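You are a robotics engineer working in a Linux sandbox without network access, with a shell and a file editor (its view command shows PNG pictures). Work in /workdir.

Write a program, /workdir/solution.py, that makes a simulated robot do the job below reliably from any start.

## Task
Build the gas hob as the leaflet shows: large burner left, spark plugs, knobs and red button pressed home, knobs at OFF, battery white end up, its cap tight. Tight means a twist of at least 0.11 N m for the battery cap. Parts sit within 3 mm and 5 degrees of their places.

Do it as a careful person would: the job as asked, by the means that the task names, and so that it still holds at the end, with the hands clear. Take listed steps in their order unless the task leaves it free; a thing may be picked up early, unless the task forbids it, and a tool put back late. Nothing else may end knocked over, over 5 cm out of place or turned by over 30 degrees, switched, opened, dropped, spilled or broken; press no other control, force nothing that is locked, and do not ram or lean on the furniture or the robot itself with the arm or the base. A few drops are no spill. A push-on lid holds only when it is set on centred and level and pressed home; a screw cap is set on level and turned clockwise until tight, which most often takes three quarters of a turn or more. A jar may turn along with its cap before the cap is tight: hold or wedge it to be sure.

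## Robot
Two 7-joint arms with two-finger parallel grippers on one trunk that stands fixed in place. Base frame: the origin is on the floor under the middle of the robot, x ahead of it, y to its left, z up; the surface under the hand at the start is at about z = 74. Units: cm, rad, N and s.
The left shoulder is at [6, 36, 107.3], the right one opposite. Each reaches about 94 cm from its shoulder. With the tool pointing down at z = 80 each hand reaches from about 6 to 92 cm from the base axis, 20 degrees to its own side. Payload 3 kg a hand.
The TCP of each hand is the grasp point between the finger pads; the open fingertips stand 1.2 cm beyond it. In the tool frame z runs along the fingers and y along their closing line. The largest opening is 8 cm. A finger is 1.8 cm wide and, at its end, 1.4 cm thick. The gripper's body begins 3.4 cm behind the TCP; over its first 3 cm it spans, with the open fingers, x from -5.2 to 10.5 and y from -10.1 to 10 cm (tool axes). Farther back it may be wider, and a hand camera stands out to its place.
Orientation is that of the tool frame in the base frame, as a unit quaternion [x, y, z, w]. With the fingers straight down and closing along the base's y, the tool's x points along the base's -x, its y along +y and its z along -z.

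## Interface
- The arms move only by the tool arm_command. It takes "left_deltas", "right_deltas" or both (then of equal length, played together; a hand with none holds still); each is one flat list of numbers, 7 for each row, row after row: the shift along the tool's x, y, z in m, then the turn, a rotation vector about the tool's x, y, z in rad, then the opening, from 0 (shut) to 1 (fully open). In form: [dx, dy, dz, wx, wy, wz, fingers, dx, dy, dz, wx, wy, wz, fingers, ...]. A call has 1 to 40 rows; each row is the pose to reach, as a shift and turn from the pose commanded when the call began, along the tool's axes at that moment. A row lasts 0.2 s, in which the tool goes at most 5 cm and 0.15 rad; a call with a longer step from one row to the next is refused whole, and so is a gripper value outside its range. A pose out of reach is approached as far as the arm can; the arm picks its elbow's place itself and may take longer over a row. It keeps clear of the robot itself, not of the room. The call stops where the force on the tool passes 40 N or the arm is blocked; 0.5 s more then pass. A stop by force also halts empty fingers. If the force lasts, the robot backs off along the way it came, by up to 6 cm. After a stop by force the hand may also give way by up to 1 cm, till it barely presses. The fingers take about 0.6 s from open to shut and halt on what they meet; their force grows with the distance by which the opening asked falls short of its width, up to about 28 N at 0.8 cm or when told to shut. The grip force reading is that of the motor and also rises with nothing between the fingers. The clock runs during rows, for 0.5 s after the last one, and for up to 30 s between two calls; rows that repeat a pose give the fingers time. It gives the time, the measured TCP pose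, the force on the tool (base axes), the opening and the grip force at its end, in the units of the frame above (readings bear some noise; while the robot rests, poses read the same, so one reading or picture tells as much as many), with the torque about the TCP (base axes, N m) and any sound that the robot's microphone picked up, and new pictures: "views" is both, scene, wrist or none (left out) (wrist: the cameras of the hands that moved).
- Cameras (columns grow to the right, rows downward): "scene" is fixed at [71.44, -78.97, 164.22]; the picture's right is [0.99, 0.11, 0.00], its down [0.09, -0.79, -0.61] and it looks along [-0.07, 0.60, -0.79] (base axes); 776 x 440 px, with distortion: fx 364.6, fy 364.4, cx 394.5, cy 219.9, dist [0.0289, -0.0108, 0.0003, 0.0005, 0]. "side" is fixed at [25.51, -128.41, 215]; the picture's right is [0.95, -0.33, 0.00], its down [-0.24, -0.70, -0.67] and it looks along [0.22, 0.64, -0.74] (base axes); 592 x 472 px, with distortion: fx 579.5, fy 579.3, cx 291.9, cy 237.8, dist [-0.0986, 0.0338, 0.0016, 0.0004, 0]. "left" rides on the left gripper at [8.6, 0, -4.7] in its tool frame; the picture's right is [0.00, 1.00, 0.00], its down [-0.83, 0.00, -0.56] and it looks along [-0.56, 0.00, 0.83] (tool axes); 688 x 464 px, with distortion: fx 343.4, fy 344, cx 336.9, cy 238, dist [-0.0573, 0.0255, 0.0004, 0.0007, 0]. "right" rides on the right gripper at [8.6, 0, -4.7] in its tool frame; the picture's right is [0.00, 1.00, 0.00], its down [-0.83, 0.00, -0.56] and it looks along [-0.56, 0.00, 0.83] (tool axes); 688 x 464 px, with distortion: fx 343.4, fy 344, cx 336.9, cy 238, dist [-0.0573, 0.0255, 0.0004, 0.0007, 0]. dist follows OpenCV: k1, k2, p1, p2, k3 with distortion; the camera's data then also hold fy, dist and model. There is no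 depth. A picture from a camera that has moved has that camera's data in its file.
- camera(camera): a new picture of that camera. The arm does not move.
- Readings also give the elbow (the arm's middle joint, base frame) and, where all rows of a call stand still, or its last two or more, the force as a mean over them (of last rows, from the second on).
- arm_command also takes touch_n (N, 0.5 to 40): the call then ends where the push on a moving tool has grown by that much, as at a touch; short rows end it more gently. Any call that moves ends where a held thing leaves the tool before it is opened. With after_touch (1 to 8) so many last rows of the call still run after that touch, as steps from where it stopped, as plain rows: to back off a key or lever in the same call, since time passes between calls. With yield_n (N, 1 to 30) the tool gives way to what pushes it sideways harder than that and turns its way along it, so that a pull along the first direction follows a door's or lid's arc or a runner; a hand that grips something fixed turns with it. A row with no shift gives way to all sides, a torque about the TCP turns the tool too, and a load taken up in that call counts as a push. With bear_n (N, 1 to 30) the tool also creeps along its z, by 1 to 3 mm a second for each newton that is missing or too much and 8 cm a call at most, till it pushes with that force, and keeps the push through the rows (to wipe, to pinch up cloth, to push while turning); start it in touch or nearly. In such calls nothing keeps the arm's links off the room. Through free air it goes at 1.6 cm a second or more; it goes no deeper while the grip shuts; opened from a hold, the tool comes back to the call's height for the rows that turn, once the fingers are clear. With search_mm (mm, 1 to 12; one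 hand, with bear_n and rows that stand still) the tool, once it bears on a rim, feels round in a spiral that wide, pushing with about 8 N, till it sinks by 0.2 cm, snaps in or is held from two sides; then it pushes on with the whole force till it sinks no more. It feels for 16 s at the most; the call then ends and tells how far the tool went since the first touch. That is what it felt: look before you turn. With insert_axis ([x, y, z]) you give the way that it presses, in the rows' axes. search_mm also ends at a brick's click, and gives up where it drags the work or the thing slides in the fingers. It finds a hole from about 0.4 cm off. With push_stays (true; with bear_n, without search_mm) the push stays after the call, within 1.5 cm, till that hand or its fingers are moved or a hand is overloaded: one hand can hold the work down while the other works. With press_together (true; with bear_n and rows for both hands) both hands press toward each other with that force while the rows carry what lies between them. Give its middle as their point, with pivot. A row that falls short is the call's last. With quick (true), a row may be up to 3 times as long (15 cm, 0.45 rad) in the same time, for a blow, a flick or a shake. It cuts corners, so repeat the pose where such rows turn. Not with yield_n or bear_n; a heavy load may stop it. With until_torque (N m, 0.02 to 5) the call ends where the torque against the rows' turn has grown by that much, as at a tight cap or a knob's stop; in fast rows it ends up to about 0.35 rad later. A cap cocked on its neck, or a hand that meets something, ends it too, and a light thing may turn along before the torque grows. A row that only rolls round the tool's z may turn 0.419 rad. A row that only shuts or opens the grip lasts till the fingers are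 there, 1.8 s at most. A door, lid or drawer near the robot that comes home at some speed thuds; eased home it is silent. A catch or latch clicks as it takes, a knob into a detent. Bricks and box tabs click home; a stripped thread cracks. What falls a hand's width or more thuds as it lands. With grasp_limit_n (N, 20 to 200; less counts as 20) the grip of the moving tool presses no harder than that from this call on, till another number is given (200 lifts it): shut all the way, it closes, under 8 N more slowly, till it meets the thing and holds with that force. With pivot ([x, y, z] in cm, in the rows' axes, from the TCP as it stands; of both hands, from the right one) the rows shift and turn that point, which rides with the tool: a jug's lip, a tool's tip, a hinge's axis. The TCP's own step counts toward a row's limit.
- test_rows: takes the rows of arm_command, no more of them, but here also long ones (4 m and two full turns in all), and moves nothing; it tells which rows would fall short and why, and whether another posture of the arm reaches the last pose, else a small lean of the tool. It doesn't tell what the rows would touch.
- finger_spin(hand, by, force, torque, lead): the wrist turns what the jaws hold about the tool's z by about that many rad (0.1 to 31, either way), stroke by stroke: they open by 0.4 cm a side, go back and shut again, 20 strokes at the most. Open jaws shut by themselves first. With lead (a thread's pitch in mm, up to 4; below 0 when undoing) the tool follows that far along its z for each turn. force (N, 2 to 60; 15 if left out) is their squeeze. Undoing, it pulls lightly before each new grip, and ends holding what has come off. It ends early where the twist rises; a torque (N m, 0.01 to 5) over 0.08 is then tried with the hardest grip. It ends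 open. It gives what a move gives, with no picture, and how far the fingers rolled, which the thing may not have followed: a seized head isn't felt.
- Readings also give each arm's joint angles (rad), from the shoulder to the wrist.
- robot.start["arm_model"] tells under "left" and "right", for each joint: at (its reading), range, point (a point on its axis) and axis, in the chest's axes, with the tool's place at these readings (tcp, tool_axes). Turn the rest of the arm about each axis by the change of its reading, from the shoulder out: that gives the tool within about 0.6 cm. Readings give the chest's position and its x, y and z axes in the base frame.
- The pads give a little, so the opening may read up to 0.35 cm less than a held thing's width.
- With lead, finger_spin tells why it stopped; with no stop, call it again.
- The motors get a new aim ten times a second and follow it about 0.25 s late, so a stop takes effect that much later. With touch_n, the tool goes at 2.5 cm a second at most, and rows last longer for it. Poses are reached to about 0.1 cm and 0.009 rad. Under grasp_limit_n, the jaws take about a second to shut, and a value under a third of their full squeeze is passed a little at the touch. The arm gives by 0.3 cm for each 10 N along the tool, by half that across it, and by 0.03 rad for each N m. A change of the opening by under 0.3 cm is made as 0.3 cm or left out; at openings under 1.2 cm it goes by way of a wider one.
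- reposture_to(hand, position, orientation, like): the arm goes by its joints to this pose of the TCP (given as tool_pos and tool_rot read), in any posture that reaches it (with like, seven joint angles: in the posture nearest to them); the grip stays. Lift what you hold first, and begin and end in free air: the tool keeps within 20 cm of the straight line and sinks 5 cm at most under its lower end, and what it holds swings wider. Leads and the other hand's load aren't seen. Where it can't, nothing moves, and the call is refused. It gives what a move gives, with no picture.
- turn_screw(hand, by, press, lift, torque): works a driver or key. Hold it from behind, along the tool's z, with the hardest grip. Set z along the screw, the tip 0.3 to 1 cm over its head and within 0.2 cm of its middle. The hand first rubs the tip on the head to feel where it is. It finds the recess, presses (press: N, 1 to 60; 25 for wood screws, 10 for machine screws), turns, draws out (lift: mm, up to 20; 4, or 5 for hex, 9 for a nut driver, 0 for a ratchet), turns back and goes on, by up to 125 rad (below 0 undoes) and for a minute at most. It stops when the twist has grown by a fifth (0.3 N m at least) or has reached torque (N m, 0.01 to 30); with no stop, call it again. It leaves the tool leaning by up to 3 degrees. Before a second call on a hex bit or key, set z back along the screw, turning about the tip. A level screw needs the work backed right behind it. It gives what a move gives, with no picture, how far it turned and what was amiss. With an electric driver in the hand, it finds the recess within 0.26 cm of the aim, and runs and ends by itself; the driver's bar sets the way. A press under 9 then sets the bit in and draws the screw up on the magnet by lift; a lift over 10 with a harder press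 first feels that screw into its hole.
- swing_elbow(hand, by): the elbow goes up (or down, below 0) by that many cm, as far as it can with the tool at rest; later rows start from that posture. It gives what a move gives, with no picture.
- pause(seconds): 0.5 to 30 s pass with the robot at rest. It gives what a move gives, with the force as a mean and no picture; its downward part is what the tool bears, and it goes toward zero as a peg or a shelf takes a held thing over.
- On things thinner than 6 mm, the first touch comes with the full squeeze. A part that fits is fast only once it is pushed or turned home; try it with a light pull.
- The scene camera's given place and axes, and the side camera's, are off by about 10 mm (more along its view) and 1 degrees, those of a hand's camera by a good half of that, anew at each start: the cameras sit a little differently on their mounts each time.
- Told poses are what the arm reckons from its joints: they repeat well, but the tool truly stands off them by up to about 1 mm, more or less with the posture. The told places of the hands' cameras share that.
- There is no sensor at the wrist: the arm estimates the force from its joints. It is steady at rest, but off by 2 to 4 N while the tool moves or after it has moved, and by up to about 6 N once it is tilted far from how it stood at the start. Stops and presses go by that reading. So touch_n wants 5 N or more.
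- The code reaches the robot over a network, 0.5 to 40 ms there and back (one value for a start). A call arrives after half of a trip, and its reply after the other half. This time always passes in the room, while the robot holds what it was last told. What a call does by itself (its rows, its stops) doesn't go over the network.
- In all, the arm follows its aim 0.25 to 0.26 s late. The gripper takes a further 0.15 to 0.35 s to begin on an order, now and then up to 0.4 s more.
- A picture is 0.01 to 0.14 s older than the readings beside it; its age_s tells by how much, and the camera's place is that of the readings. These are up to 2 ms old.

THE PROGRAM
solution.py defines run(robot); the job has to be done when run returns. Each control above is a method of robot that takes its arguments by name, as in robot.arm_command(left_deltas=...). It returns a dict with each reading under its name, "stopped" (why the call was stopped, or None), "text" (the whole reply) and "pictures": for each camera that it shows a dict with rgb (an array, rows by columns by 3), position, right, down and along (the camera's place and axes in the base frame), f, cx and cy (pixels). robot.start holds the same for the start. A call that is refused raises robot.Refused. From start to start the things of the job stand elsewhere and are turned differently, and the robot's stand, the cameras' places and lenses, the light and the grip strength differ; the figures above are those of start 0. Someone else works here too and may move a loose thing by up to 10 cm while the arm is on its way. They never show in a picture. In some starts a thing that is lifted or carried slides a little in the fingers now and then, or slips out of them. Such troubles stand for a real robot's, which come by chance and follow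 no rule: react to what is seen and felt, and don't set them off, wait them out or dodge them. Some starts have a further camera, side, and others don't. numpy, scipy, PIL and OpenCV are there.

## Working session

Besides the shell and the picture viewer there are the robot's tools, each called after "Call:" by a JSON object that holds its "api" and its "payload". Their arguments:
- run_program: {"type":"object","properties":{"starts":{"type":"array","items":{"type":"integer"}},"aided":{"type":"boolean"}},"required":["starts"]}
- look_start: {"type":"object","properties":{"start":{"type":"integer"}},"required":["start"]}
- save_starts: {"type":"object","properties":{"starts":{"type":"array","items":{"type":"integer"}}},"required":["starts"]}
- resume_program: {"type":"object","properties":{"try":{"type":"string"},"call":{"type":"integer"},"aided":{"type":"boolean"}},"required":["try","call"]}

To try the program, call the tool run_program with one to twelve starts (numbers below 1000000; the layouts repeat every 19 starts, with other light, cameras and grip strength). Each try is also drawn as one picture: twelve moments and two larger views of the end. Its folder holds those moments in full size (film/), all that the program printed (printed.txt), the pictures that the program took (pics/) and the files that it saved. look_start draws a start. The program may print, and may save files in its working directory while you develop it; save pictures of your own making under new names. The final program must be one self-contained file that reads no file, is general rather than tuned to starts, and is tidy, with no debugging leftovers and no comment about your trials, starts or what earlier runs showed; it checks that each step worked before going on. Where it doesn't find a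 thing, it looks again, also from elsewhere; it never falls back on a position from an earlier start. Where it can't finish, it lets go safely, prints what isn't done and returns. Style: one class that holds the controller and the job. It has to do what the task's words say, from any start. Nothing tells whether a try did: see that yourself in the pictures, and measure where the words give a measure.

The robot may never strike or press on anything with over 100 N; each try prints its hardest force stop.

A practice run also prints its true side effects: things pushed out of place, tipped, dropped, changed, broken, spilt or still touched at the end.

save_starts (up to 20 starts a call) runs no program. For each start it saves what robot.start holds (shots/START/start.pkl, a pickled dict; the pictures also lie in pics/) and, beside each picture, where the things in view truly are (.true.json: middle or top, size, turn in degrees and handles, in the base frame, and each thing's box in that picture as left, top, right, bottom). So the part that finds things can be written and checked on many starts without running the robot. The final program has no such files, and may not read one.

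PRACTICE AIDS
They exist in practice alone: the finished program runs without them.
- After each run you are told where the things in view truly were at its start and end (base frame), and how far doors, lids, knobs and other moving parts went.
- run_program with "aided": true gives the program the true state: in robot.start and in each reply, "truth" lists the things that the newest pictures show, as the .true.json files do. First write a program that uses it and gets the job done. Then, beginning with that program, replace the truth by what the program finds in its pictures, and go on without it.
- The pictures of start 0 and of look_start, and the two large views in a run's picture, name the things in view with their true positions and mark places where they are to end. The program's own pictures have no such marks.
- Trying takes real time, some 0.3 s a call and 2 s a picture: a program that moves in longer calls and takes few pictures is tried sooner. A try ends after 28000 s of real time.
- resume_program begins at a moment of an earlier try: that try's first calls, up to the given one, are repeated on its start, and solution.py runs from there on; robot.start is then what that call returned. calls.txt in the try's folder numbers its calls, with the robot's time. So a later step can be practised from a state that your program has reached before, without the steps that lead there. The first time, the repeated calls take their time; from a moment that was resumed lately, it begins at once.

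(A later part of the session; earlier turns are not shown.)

View /workdir/v/a.png

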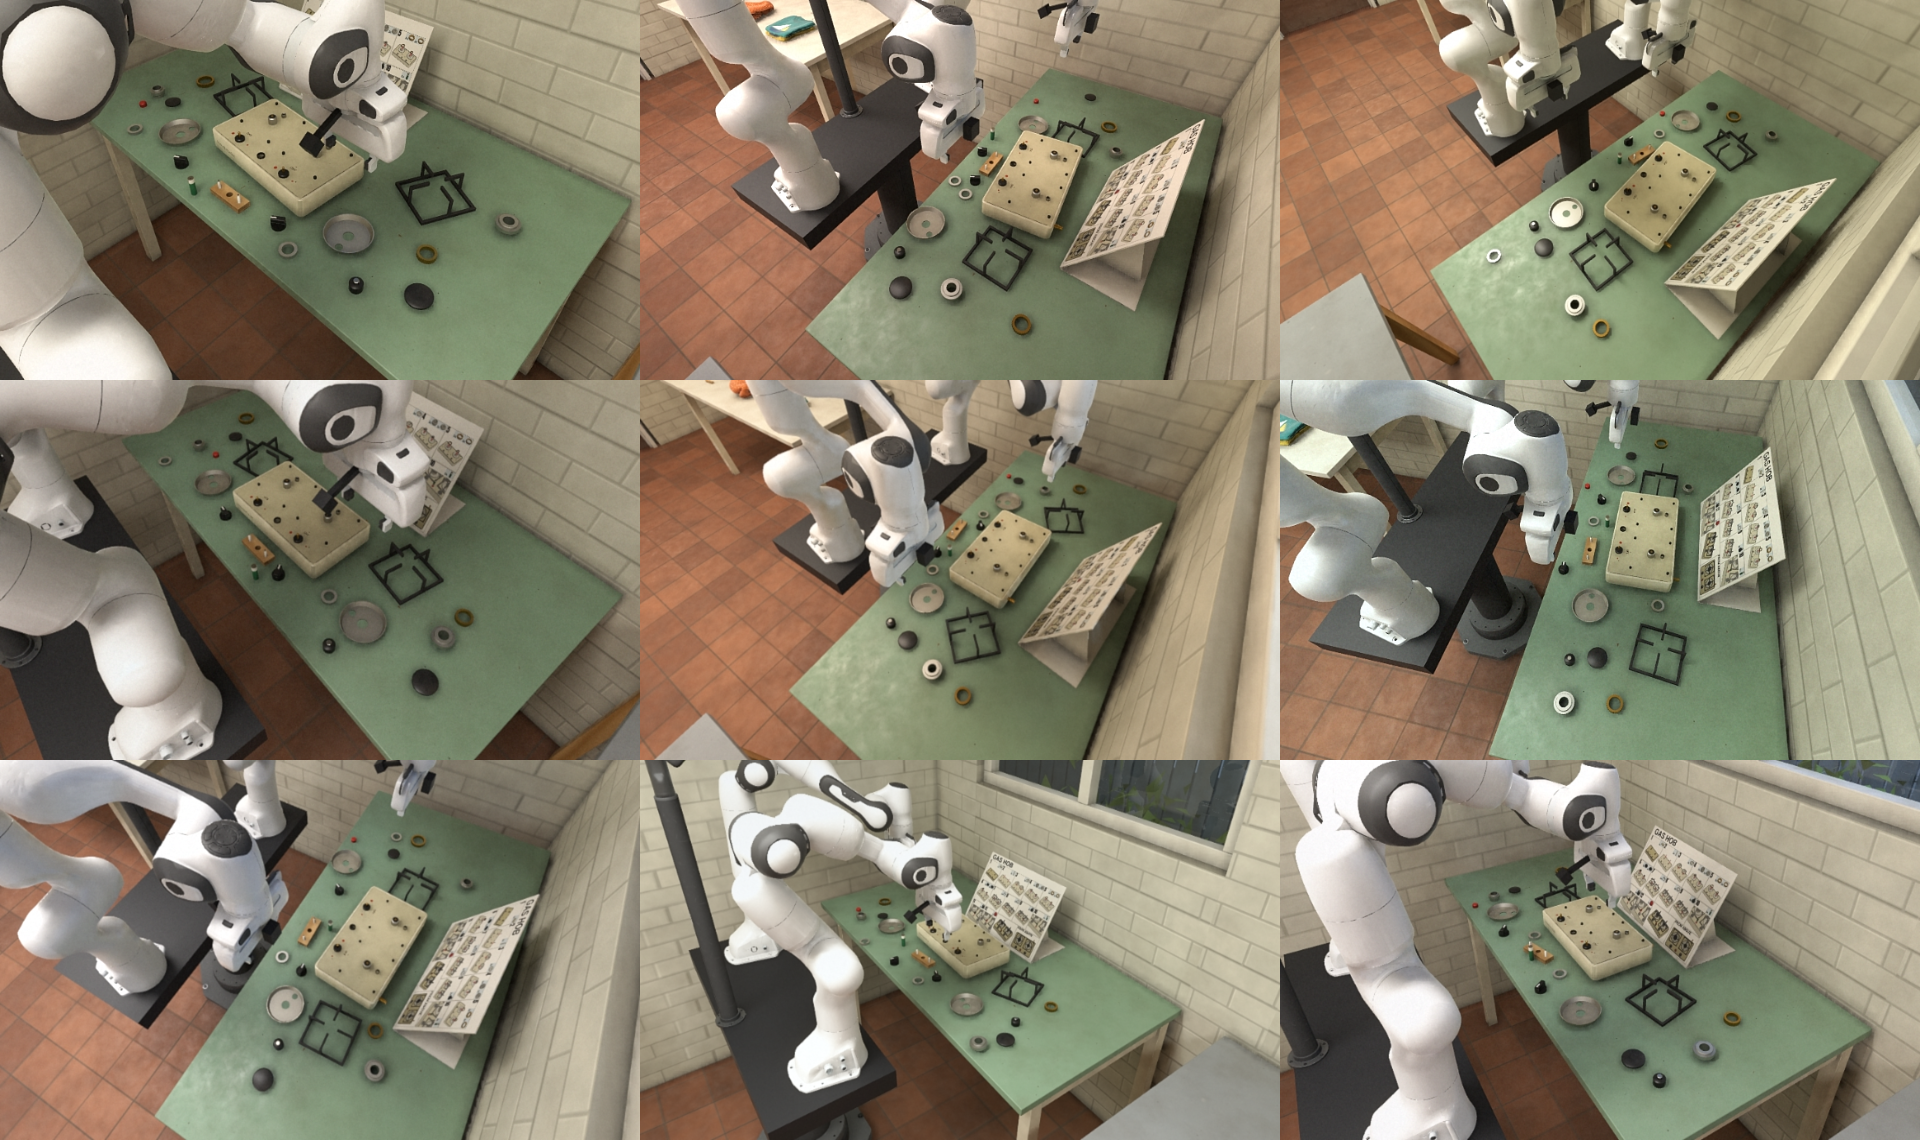

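```bash
cd /workdir; cat > lib.py <<'E'
import numpy as np, cv2, pickle
from scipy.spatial.transform import Rotation as Rot
def down(yaw=0.,pitch=0.):
    return (Rot.from_euler('z',yaw,degrees=True)*Rot.from_euler('y',-pitch,degrees=True)*Rot.from_quat([0,1,0,0]))
class C:
    def __init__(s,robot):
        s.r=robot; s.last=robot.start; s.g={'left':1.,'right':1.}
    def pose(s,h):
        return np.array(s.last[h+'_tool_pos']),Rot.from_quat(s.last[h+'_tool_rot'])
    def go(s,h,p,R=None,g=None,step=4.5,views=None,hold=0,**kw):
        p0,R0=s.pose(h)
        if R is None:R=R0
        if g is not None:s.g[h]=g
        d=R0.inv().apply(np.array(p)-p0)/100; w=(R0.inv()*R).as_rotvec()
        n=int(max(1,np.ceil(np.linalg.norm(d)*100/step),np.ceil(np.linalg.norm(w)/0.14)))
        rows=[]
        for i in range(1,n+1): rows+= list(d*i/n)+list(w*i/n)+[s.g[h]]
        rows+=rows[-7:]*hold
        a={h+'_deltas':[float(x) for x in rows]}
        if views:a['views']=views
        s.last=s.r.arm_command(**a,**kw)
        return s.last
    def look(s,h,target,dist,yaw=0,pitch=0):
        R=down(yaw,pitch)
        al=R.apply([-0.5632,0,0.8263]); cam=np.array(target)-al*dist
        s.go(h,cam-R.apply([8.6,0,-4.7]),R)
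        return s.r.camera(camera=h)
E
cat > solution.py <<'E'
import os,sys
print(os.getcwd(),os.listdir('.'),sys.path, os.path.exists('/workdir/lib.py'))
exec(open('/workdir/lib.py').read())
def run(robot):
    c=C(robot)
    print([a for a in dir(robot) if a[0]!='_'])
    r=c.go('left',[50,35,112],down())
    print(r['text']); print(r.keys())
    r=c.go('right',[50,-10,112],down())
    r=c.look('right',[82,-10,88],38,0,20); print(r['text'])
    for z,x in ((97,86),(89,82),(81,78)):
        for y in (-20,-10,0):
            r=c.look('right',[x,y,z],20,0,20)
    r=c.look('right',[57,-9.5,80],28,0,0)
    r=c.look('right',[57,-9.5,80],28,0,-30)
    print(r['text'])
E
```

```text
(no output)
```

Call:
{"api": "run_program", "payload": {"starts": [4]}}

```text
start 4: the program ran to its end; ended at 23 s after 26 calls; force stops 0; side effects: none; picture: runs/002_start4/film.png
truly, at the start (base frame, cm): gas hob middle [57.1, -9.5, 78.2], turned -88.0 degrees; drip bowl middle [44.9, 20.2, 74.7], turned -18.0 degrees; large burner base middle [59.1, -59.4, 75.2], turned -25.0 degrees; large flame ring middle [71.5, 42.6, 74.5], turned -78.0 degrees; large burner cap middle [48.5, -63.7, 74.6], turned -33.0 degrees; pan support middle [63.2, 19.7, 76.7], turned -77.0 degrees; knob bezel middle [38.3, 39.3, 74.4], turned 172.0 degrees; drip bowl middle [47.8, -44.6, 74.7], turned -1.0 degrees; small burner base middle [50.5, 38.8, 75.2], turned -126.0 degrees; small flame ring middle [67.6, -59.0, 74.5], turned 133.0 degrees; small burner cap middle [62.7, 35.9, 74.6], turned 86.0 degrees; pan support middle [66.4, -40.9, 76.7], turned 171.0 degrees; knob bezel middle [46.3, -33.9, 74.4], turned -25.0 degrees; igniter battery middle [35.6, -17.3,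 76.5], turned 113.0 degrees; spark plug middle [40.9, -6.7, 76.1], turned -88.0 degrees; hob knob middle [40.9, 6.5, 75.2], turned -6.0 degrees
truly, at the end (base frame, cm): gas hob middle [57.1, -9.5, 78.2], turned -88.0 degrees; drip bowl middle [44.9, 20.2, 74.7], turned -18.0 degrees; large burner base middle [59.1, -59.4, 75.2], turned -25.0 degrees; large flame ring middle [71.5, 42.6, 74.5], turned -78.0 degrees; large burner cap middle [48.5, -63.7, 74.6], turned -33.0 degrees; pan support middle [63.2, 19.7, 76.7], turned -77.0 degrees; knob bezel middle [38.3, 39.3, 74.4], turned 172.0 degrees; drip bowl middle [47.8, -44.6, 74.7], turned -1.0 degrees; small burner base middle [50.5, 38.8, 75.2], turned -126.0 degrees; small flame ring middle [67.6, -59.0, 74.5], turned 133.0 degrees; small burner cap middle [62.7, 35.9, 74.6], turned 86.0 degrees; pan support middle [66.4, -40.9, 76.7], turned 171.0 degrees; knob bezel middle [46.3, -33.9, 74.4], turned -25.0 degrees; igniter battery middle [35.6, -17.3, 76.5], turned 113.0 degrees; spark plug middle [40.9, -6.7, 76.1], turned -88.0 degrees; hob knob middle [40.9, 6.5, 75.2], turned -6.0 degrees
['Refused', 'start']
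time_s: 1.8
left_tool_pos: [49.93, 34.95, 111.98]
left_tool_rot: [0.002, 1.0, -0.001, 0.001]
left_ft_force: [-1.4, -1.3, -0.4]
left_moment: [0.03, 0.09, 0.18]
left_opening: 8.0
left_gripper_force: 0.1
left_joint angles: [0.127, -0.367, -0.094, 2.328, -0.035, 1.176, 0.049]
left_elbow: [2.5, 37.2, 139.72]
right_tool_pos: [46.26, -43.34, 110.36]
right_tool_rot: [0.0, 1.0, 0.0, -0.001]
right_ft_force: [0.6, -0.8, -1.6]
right_moment: [0.31, 0.01, 0.12]
right_opening: 8.0
right_gripper_force: 0.0
right_joint angles: [-0.169, -0.449, -0.009, 2.443, -0.003, 1.148, -0.176]
right_elbow: [-0.19, -35.0, 139.28]
left joints allow a turn about the tool's z of: [4.538, -2.094]
chest position: [-0.0, -0.04, 107.3]
chest axes: [[1.0, 0.0001, -0.0002], [-0.0001, 1.0, 0.0002], [0.0002, -0.0002, 1.0]]
dict_keys(['stopped', 'text', 'time_s', 'left_tool_pos', 'left_tool_rot', 'left_ft_force', 'left_moment', 'left_opening', 'left_gripper_force', 'left_joint angles', 'left_elbow', 'right_tool_pos', 'right_tool_rot', 'right_ft_force', 'right_moment', 'right_opening', 'right_gripper_force', 'right_joint angles', 'right_elbow', "left joints allow a turn about the tool's z of", 'chest position', 'chest axes', 'pictures'])
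taken
taken
```

```bash
cd /workdir; ls -R runs/002_start4; cat runs/002_start4/calls.txt; python3 -c "
import cv2,numpy as np,glob
fs=sorted(glob.glob('runs/002_start4/pics/*right.png'))
print(fs)
ims=[cv2.imread(f) for f in fs[-11:-2]]
cv2.imwrite('v/a.png',np.vstack([np.hstack(ims[i*3:i*3+3]) for i in range(3)])[::-1,::-1])
cv2.imwrite('v/b.png',np.hstack([cv2.imread(f) for f in [fs[-12]]+fs[-2:]])[::-1,::-1])
"
```

```text
runs/002_start4:
calls.txt
film
film.png
pics
printed.txt
solution.py

runs/002_start4/film:
00_0s.png
01_0s.png
02_5s.png
03_5s.png
04_12s.png
05_12s.png
06_18s.png
07_18s.png
08_23s.png
09_23s.png
10_23s.png
11_23s.png

runs/002_start4/pics:
000_left.json
000_left.png
000_right.json
000_right.png
000_scene.json
000_scene.png
000_side.json
000_side.png
005_right.json
005_right.png
007_right.json
007_right.png
009_right.json
009_right.png
011_right.json
011_right.png
014_right.json
014_right.png
016_right.json
016_right.png
018_right.json
018_right.png
020_right.json
020_right.png
023_right.json
023_right.png
025_right.json
025_right.png
027_right.json
027_right.png
030_right.json
030_right.png
1 1.8 s arm_command
2 3.9 s arm_command
3 5.1 s arm_command
4 5.1 s camera
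5 6.6 s arm_command
6 6.6 s camera
7 8.5 s arm_command
8 8.5 s camera
9 9.8 s arm_command
10 9.8 s camera
11 12.1 s arm_command
12 12.1 s camera
13 13.2 s arm_command
14 13.2 s camera
15 15.1 s arm_command
16 15.1 s camera
17 16.7 s arm_command
18 16.7 s camera
19 18.0 s arm_command
20 18.0 s camera
21 19.9 s arm_command
22 19.9 s camera
23 21.6 s arm_command
24 21.6 s camera
25 23.1 s arm_command
26 23.1 s camera
['runs/002_start4/pics/000_right.png', 'runs/002_start4/pics/005_right.png', 'runs/002_start4/pics/007_right.png', 'runs/002_start4/pics/009_right.png', 'runs/002_start4/pics/011_right.png', 'runs/002_start4/pics/014_right.png', 'runs/002_start4/pics/016_right.png', 'runs/002_start4/pics/018_right.png', 'runs/002_start4/pics/020_right.png', 'runs/002_start4/pics/023_right.png', 'runs/002_start4/pics/025_right.png', 'runs/002_start4/pics/027_right.png', 'runs/002_start4/pics/030_right.png']
```

View /workdir/v/a.png

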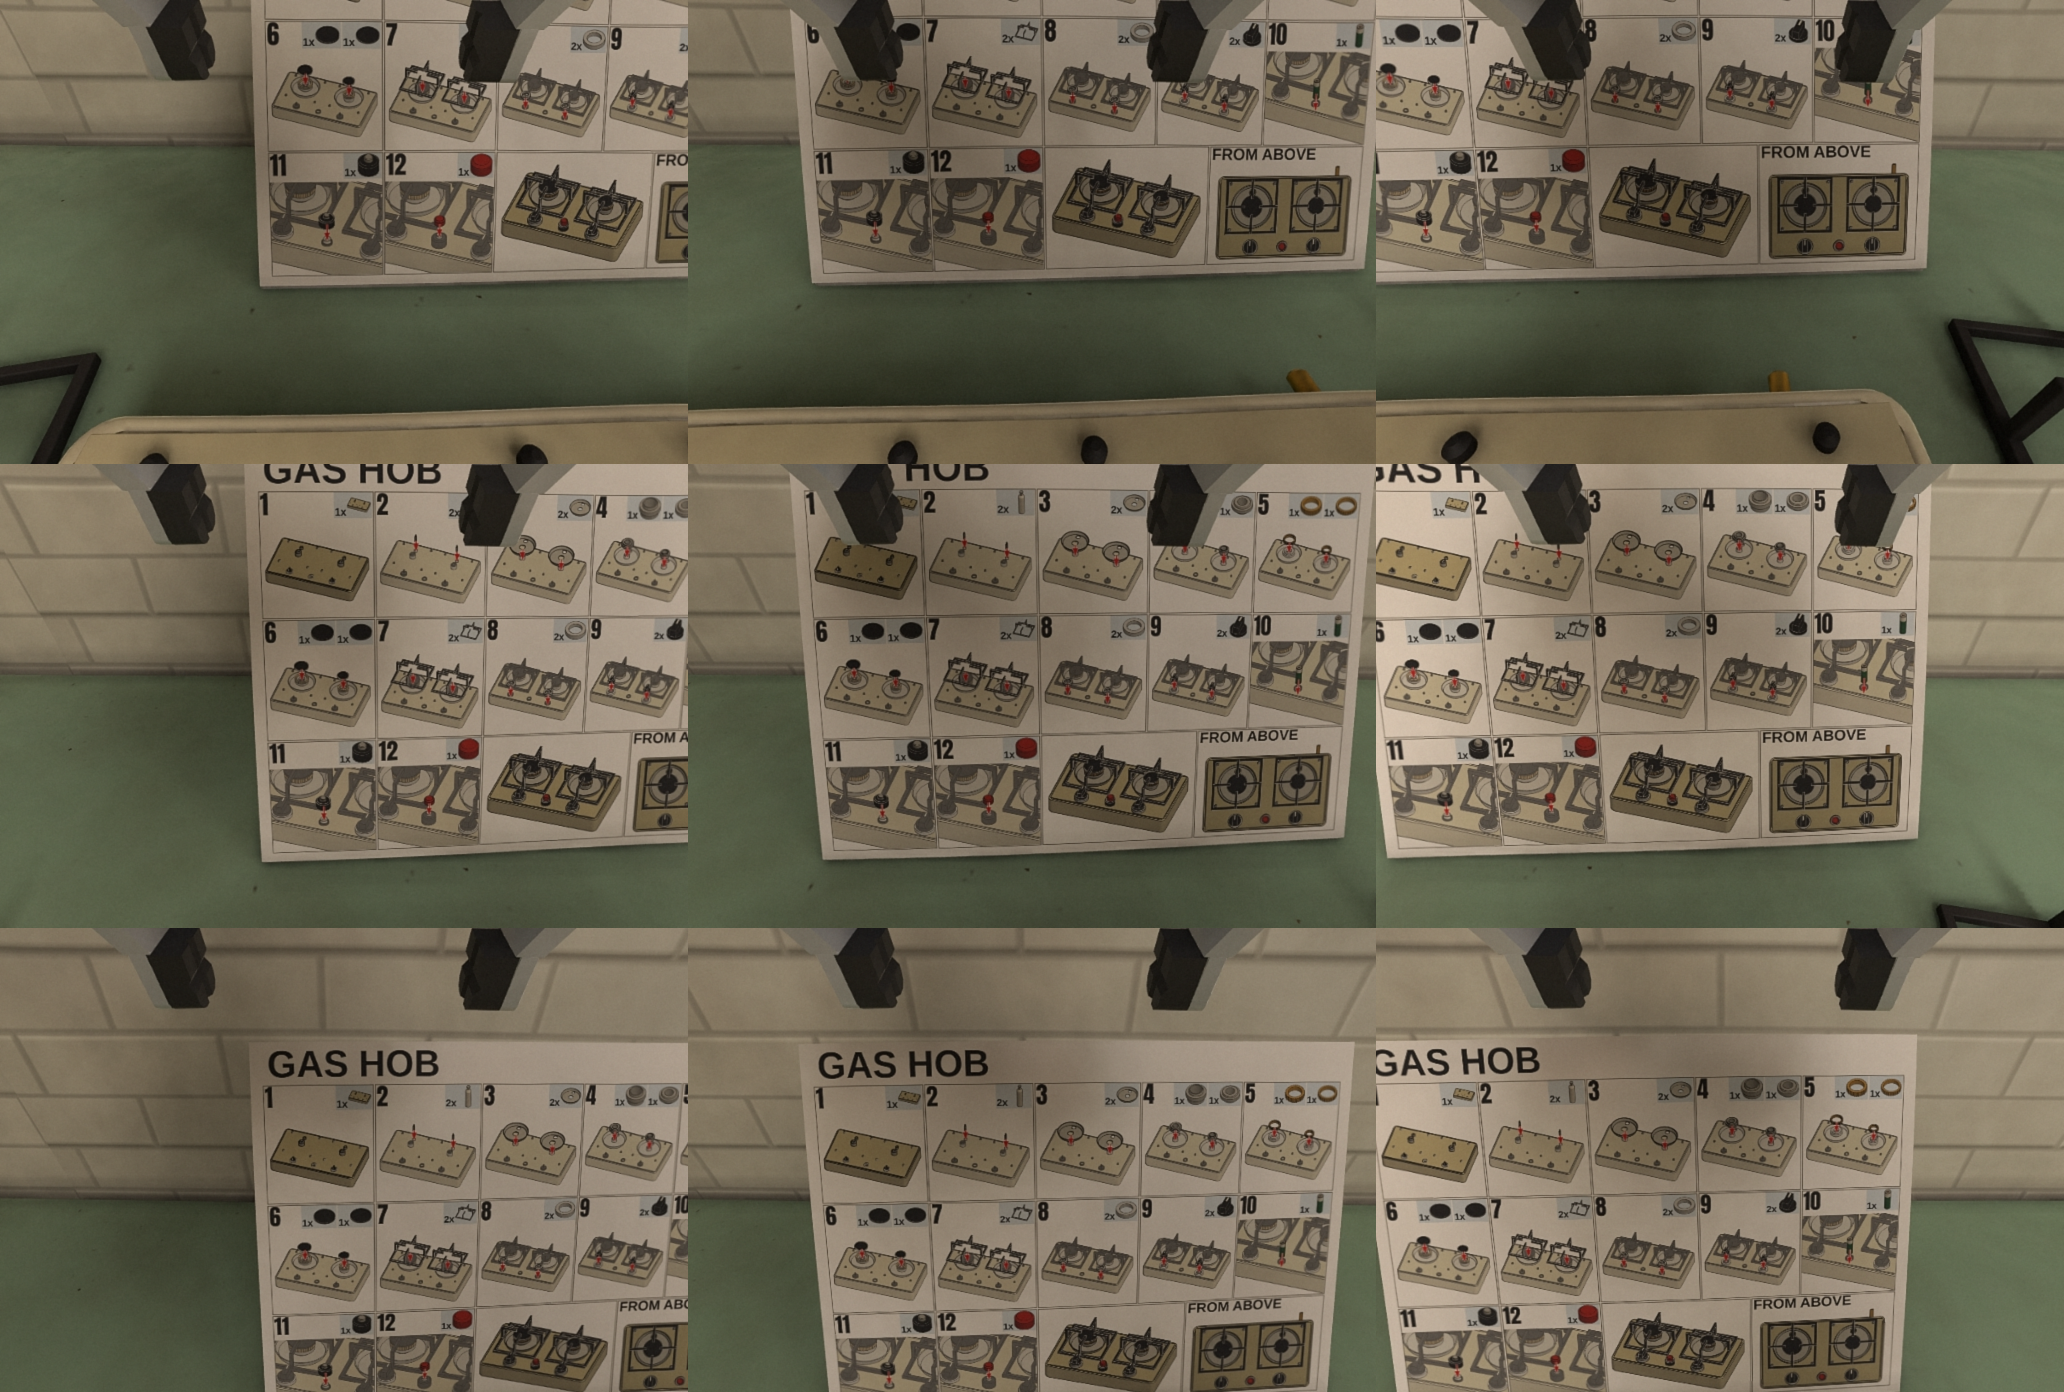

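View /workdir/v/b.png

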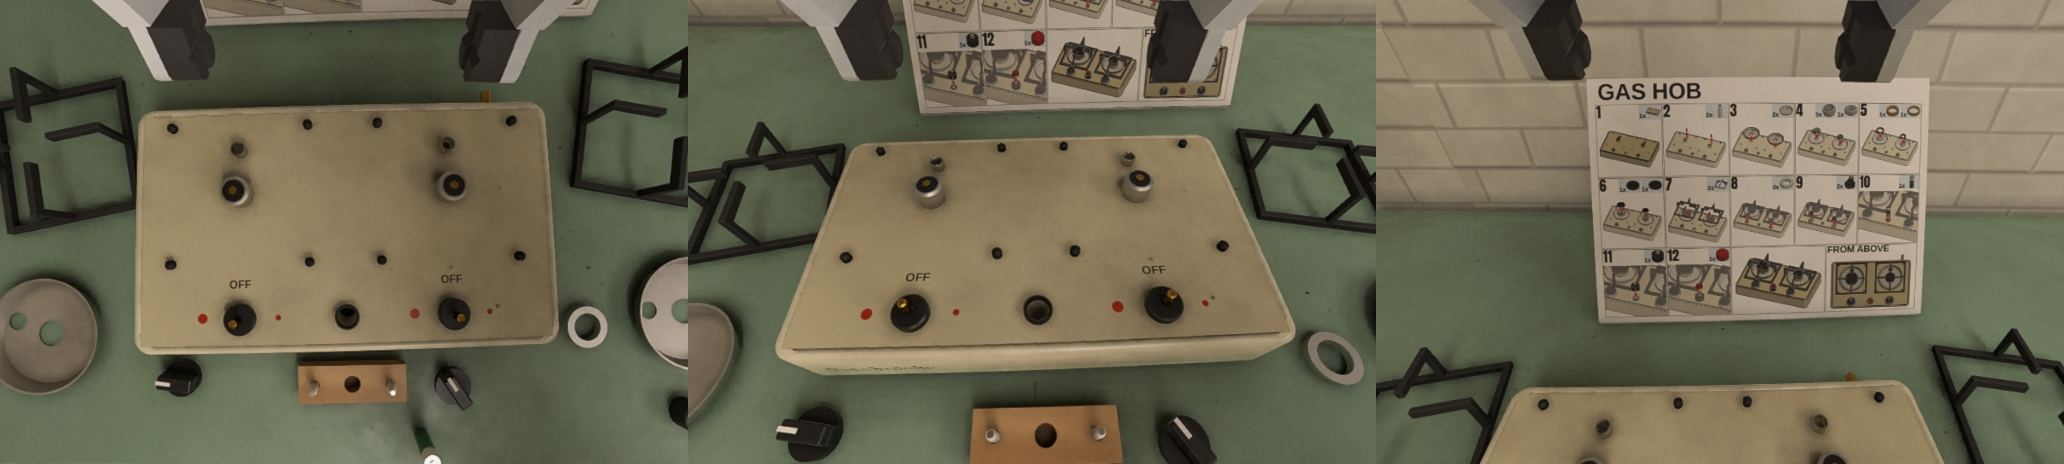

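```bash
cd /workdir; cat > cam.py <<'E'
import numpy as np, cv2, json
def load(f):
    c=json.load(open(f.replace('.png','.json'))); c={k:(np.array(v) if isinstance(v,list) else v) for k,v in c.items()}
    c['rgb']=cv2.imread(f)[:,:,::-1].copy(); return c
def K(c): return np.array([[c['f'],0,c['cx']],[0,c['fy'],c['cy']],[0,0,1.]])
def ray(c,uv):
    n=cv2.undistortPoints(np.array(uv,float).reshape(-1,1,2),K(c),np.array(c['dist'],float)).reshape(-1,2)
    d=n[:,:1]*c['right']+n[:,1:]*c['down']+c['along']; return d/np.linalg.norm(d,axis=1,keepdims=True)
def proj(c,P):
    P=np.array(P,float); sh=P.shape[:-1]; q=(P.reshape(-1,3)-c['position'])@np.array([c['right'],c['down'],c['along']]).T
    x=q[:,0]/q[:,2];y=q[:,1]/q[:,2];r2=x*x+y*y;k1,k2,p1,p2,k3=c['dist']
    f=1+k1*r2+k2*r2*r2+k3*r2**3
    u=x*f+2*p1*x*y+p2*(r2+2*x*x);v=y*f+p1*(r2+2*y*y)+2*p2*x*y
    return np.stack([u*c['f']+c['cx'],v*c['fy']+c['cy']],-1).reshape(sh+(2,))
def tri(obs):
    A=np.zeros((3,3));b=np.zeros(3)
    for c,uv in obs:
        d=ray(c,uv)[0];M=np.eye(3)-np.outer(d,d);A+=M;b+=M@c['position']
    return np.linalg.solve(A,b)
def onz(c,uv,z):
    d=ray(c,uv);return c['position']+d*((z-c['position'][2])/d[:,2:])
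def ortho(c,ctr,z,half,px=0.02,yaw=0):
    n=int(2*half/px);t=(np.arange(n)-n/2+.5)*px
    a,b=np.meshgrid(-t,-t,indexing='ij');cs,sn=np.cos(yaw),np.sin(yaw)
    P=np.stack([ctr[0]+a*cs-b*sn,ctr[1]+a*sn+b*cs,np.full_like(a,z)],-1)
    uv=proj(c,P).astype(np.float32)
    return cv2.remap(c['rgb'],uv[...,0],uv[...,1],cv2.INTER_CUBIC)
E
python3 -c "
from cam import *
L=lambda n:load(f'runs/002_start4/pics/{n:03d}_right.png')
f=lambda x,y:(687-x%688,463-y%464)
print(tri([(L(16),f(822,858)),(L(14),f(1387,857)),(L(18),f(262,861))]))
print(tri([(L(9),f(799,1045)),(L(11),f(249,1042))]))
print(tri([(L(9),f(1354,1042)),(L(7),f(1917,1035))]))
print(tri([(L(16),f(1344,837)),(L(14),f(1918,838))]))
"
```

```text
[79.02622616  6.54172444 75.08721317]
[ 94.13491346   7.21809142 100.81599107]
[ 95.65164606 -34.66507622 100.77053532]
[ 80.81578352 -35.38319069  74.72425445]
```

```bash
cd /workdir; cat > solution.py <<'E'
exec(open('/workdir/lib.py').read())
def run(robot):
    c=C(robot)
    r=c.go('left',[50,35,112],down())
    r=c.go('right',[50,-10,112],down())
    a=np.array([79.03,6.54,75.0]);u=np.array([1.7,-41.9,0]);v=np.array([15,0.7,25.9])
    for t in (0.75,0.48,0.2):
        for s in (0.17,0.5,0.83):
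            r=c.look('right',a+s*u+t*v,13.5,2,26)
    r=c.go('right',[50,-10,112],down())
    for p in ([49.5,-17.5,81],[49.5,-9.5,80],[62,-17.5,81],[40.9,-9.5,76],[35.6,-17.3,78]):
        r=c.look('right',p,14,0,-5)
    r=c.go('right',[50,-30,100],down())
    for p in ([59.1,-59.4,75.2],[48.5,-63.7,74.6],[47.8,-44.6,74.7],[67.6,-59.0,74.5],[46.3,-33.9,74.4],[41,-40,75]):
        r=c.look('right',p,14,0,-5)
    r=c.look('right',[66.4,-40.9,76.7],20,0,0)
    r=c.look('right',[66.4,-40.9,76.7],20,0,-30)
    r=c.go('right',[50,-30,105],down())
    for p in ([40.9,6.5,75.2],[50.5,38.8,75.2],[62.7,35.9,74.6],[71.5,42.6,74.5],[54,28,75]):
        r=c.look('left',p,14,0,-5)
E
```

```text
(no output)
```

Call:
{"api": "run_program", "payload": {"starts": [4]}}

```text
start 4: the program ran to its end; ended at 62 s after 59 calls; force stops 0; side effects: none; picture: runs/003_start4/film.png
truly, at the start (base frame, cm): gas hob middle [57.1, -9.5, 78.2], turned -88.0 degrees; drip bowl middle [44.9, 20.2, 74.7], turned -18.0 degrees; large burner base middle [59.1, -59.4, 75.2], turned -25.0 degrees; large flame ring middle [71.5, 42.6, 74.5], turned -78.0 degrees; large burner cap middle [48.5, -63.7, 74.6], turned -33.0 degrees; pan support middle [63.2, 19.7, 76.7], turned -77.0 degrees; knob bezel middle [38.3, 39.3, 74.4], turned 172.0 degrees; drip bowl middle [47.8, -44.6, 74.7], turned -1.0 degrees; small burner base middle [50.5, 38.8, 75.2], turned -126.0 degrees; small flame ring middle [67.6, -59.0, 74.5], turned 133.0 degrees; small burner cap middle [62.7, 35.9, 74.6], turned 86.0 degrees; pan support middle [66.4, -40.9, 76.7], turned 171.0 degrees; knob bezel middle [46.3, -33.9, 74.4], turned -25.0 degrees; igniter battery middle [35.6, -17.3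, 76.5], turned 113.0 degrees; spark plug middle [40.9, -6.7, 76.1], turned -88.0 degrees; hob knob middle [40.9, 6.5, 75.2], turned -6.0 degrees
truly, at the end (base frame, cm): gas hob middle [57.1, -9.5, 78.2], turned -88.0 degrees; drip bowl middle [44.9, 20.2, 74.7], turned -18.0 degrees; large burner base middle [59.1, -59.4, 75.2], turned -25.0 degrees; large flame ring middle [71.5, 42.6, 74.5], turned -78.0 degrees; large burner cap middle [48.5, -63.7, 74.6], turned -33.0 degrees; pan support middle [63.2, 19.7, 76.7], turned -77.0 degrees; knob bezel middle [38.3, 39.3, 74.4], turned 172.0 degrees; drip bowl middle [47.8, -44.6, 74.7], turned -1.0 degrees; small burner base middle [50.5, 38.8, 75.2], turned -126.0 degrees; small flame ring middle [67.6, -59.0, 74.5], turned 133.0 degrees; small burner cap middle [62.7, 35.9, 74.6], turned 86.0 degrees; pan support middle [66.4, -40.9, 76.7], turned 171.0 degrees; knob bezel middle [46.3, -33.9, 74.4], turned -25.0 degrees; igniter battery middle [35.6, -17.3, 76.5], turned 113.0 degrees; spark plug middle [40.9, -6.7, 76.1], turned -88.0 degrees; hob knob middle [40.9, 6.5, 75.2], turned -6.0 degrees
```

```bash
cd /workdir; cat > mos.py <<'E'
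import cv2,numpy as np
def mosaic(ims,cols,out=None):
    ims=list(ims);h=max(i.shape[0] for i in ims);w=max(i.shape[1] for i in ims)
    ims=[np.pad(i if i.ndim==3 else np.dstack([i]*3),((0,h-i.shape[0]),(0,w-i.shape[1]),(0,0))) for i in ims]
    while len(ims)%cols: ims.append(np.zeros_like(ims[0]))
    m=np.vstack([np.hstack(ims[i:i+cols]) for i in range(0,len(ims),cols)])
    if out: cv2.imwrite(out,m)
    return m
def gam(i,g=0.7): return (255*(i/255.)**g).astype(np.uint8)
E
python3 -c "
from mos import *
import glob
fs=sorted(f for f in glob.glob('runs/003_start4/pics/*.png') if '000_' not in f)
print([f[-13:] for f in fs])
ims=[gam(cv2.imread(f)[::-1,::-1]) for f in fs]
mosaic([i[60:400] for i in ims[:9]],3,'v/a.png')
mosaic([i[60:400,170:530] for i in ims[9:20]+ims[22:]],5,'v/b.png')
mosaic(ims[20:22],2,'v/c.png')
"
```

```text
['005_right.png', '007_right.png', '009_right.png', '012_right.png', '014_right.png', '016_right.png', '019_right.png', '021_right.png', '023_right.png', '027_right.png', '029_right.png', '031_right.png', '034_right.png', '036_right.png', '040_right.png', '042_right.png', '044_right.png', '047_right.png', '049_right.png', '051_right.png', '053_right.png', '056_right.png', '/059_left.png', '/062_left.png', '/064_left.png', '/066_left.png', '/069_left.png']
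```

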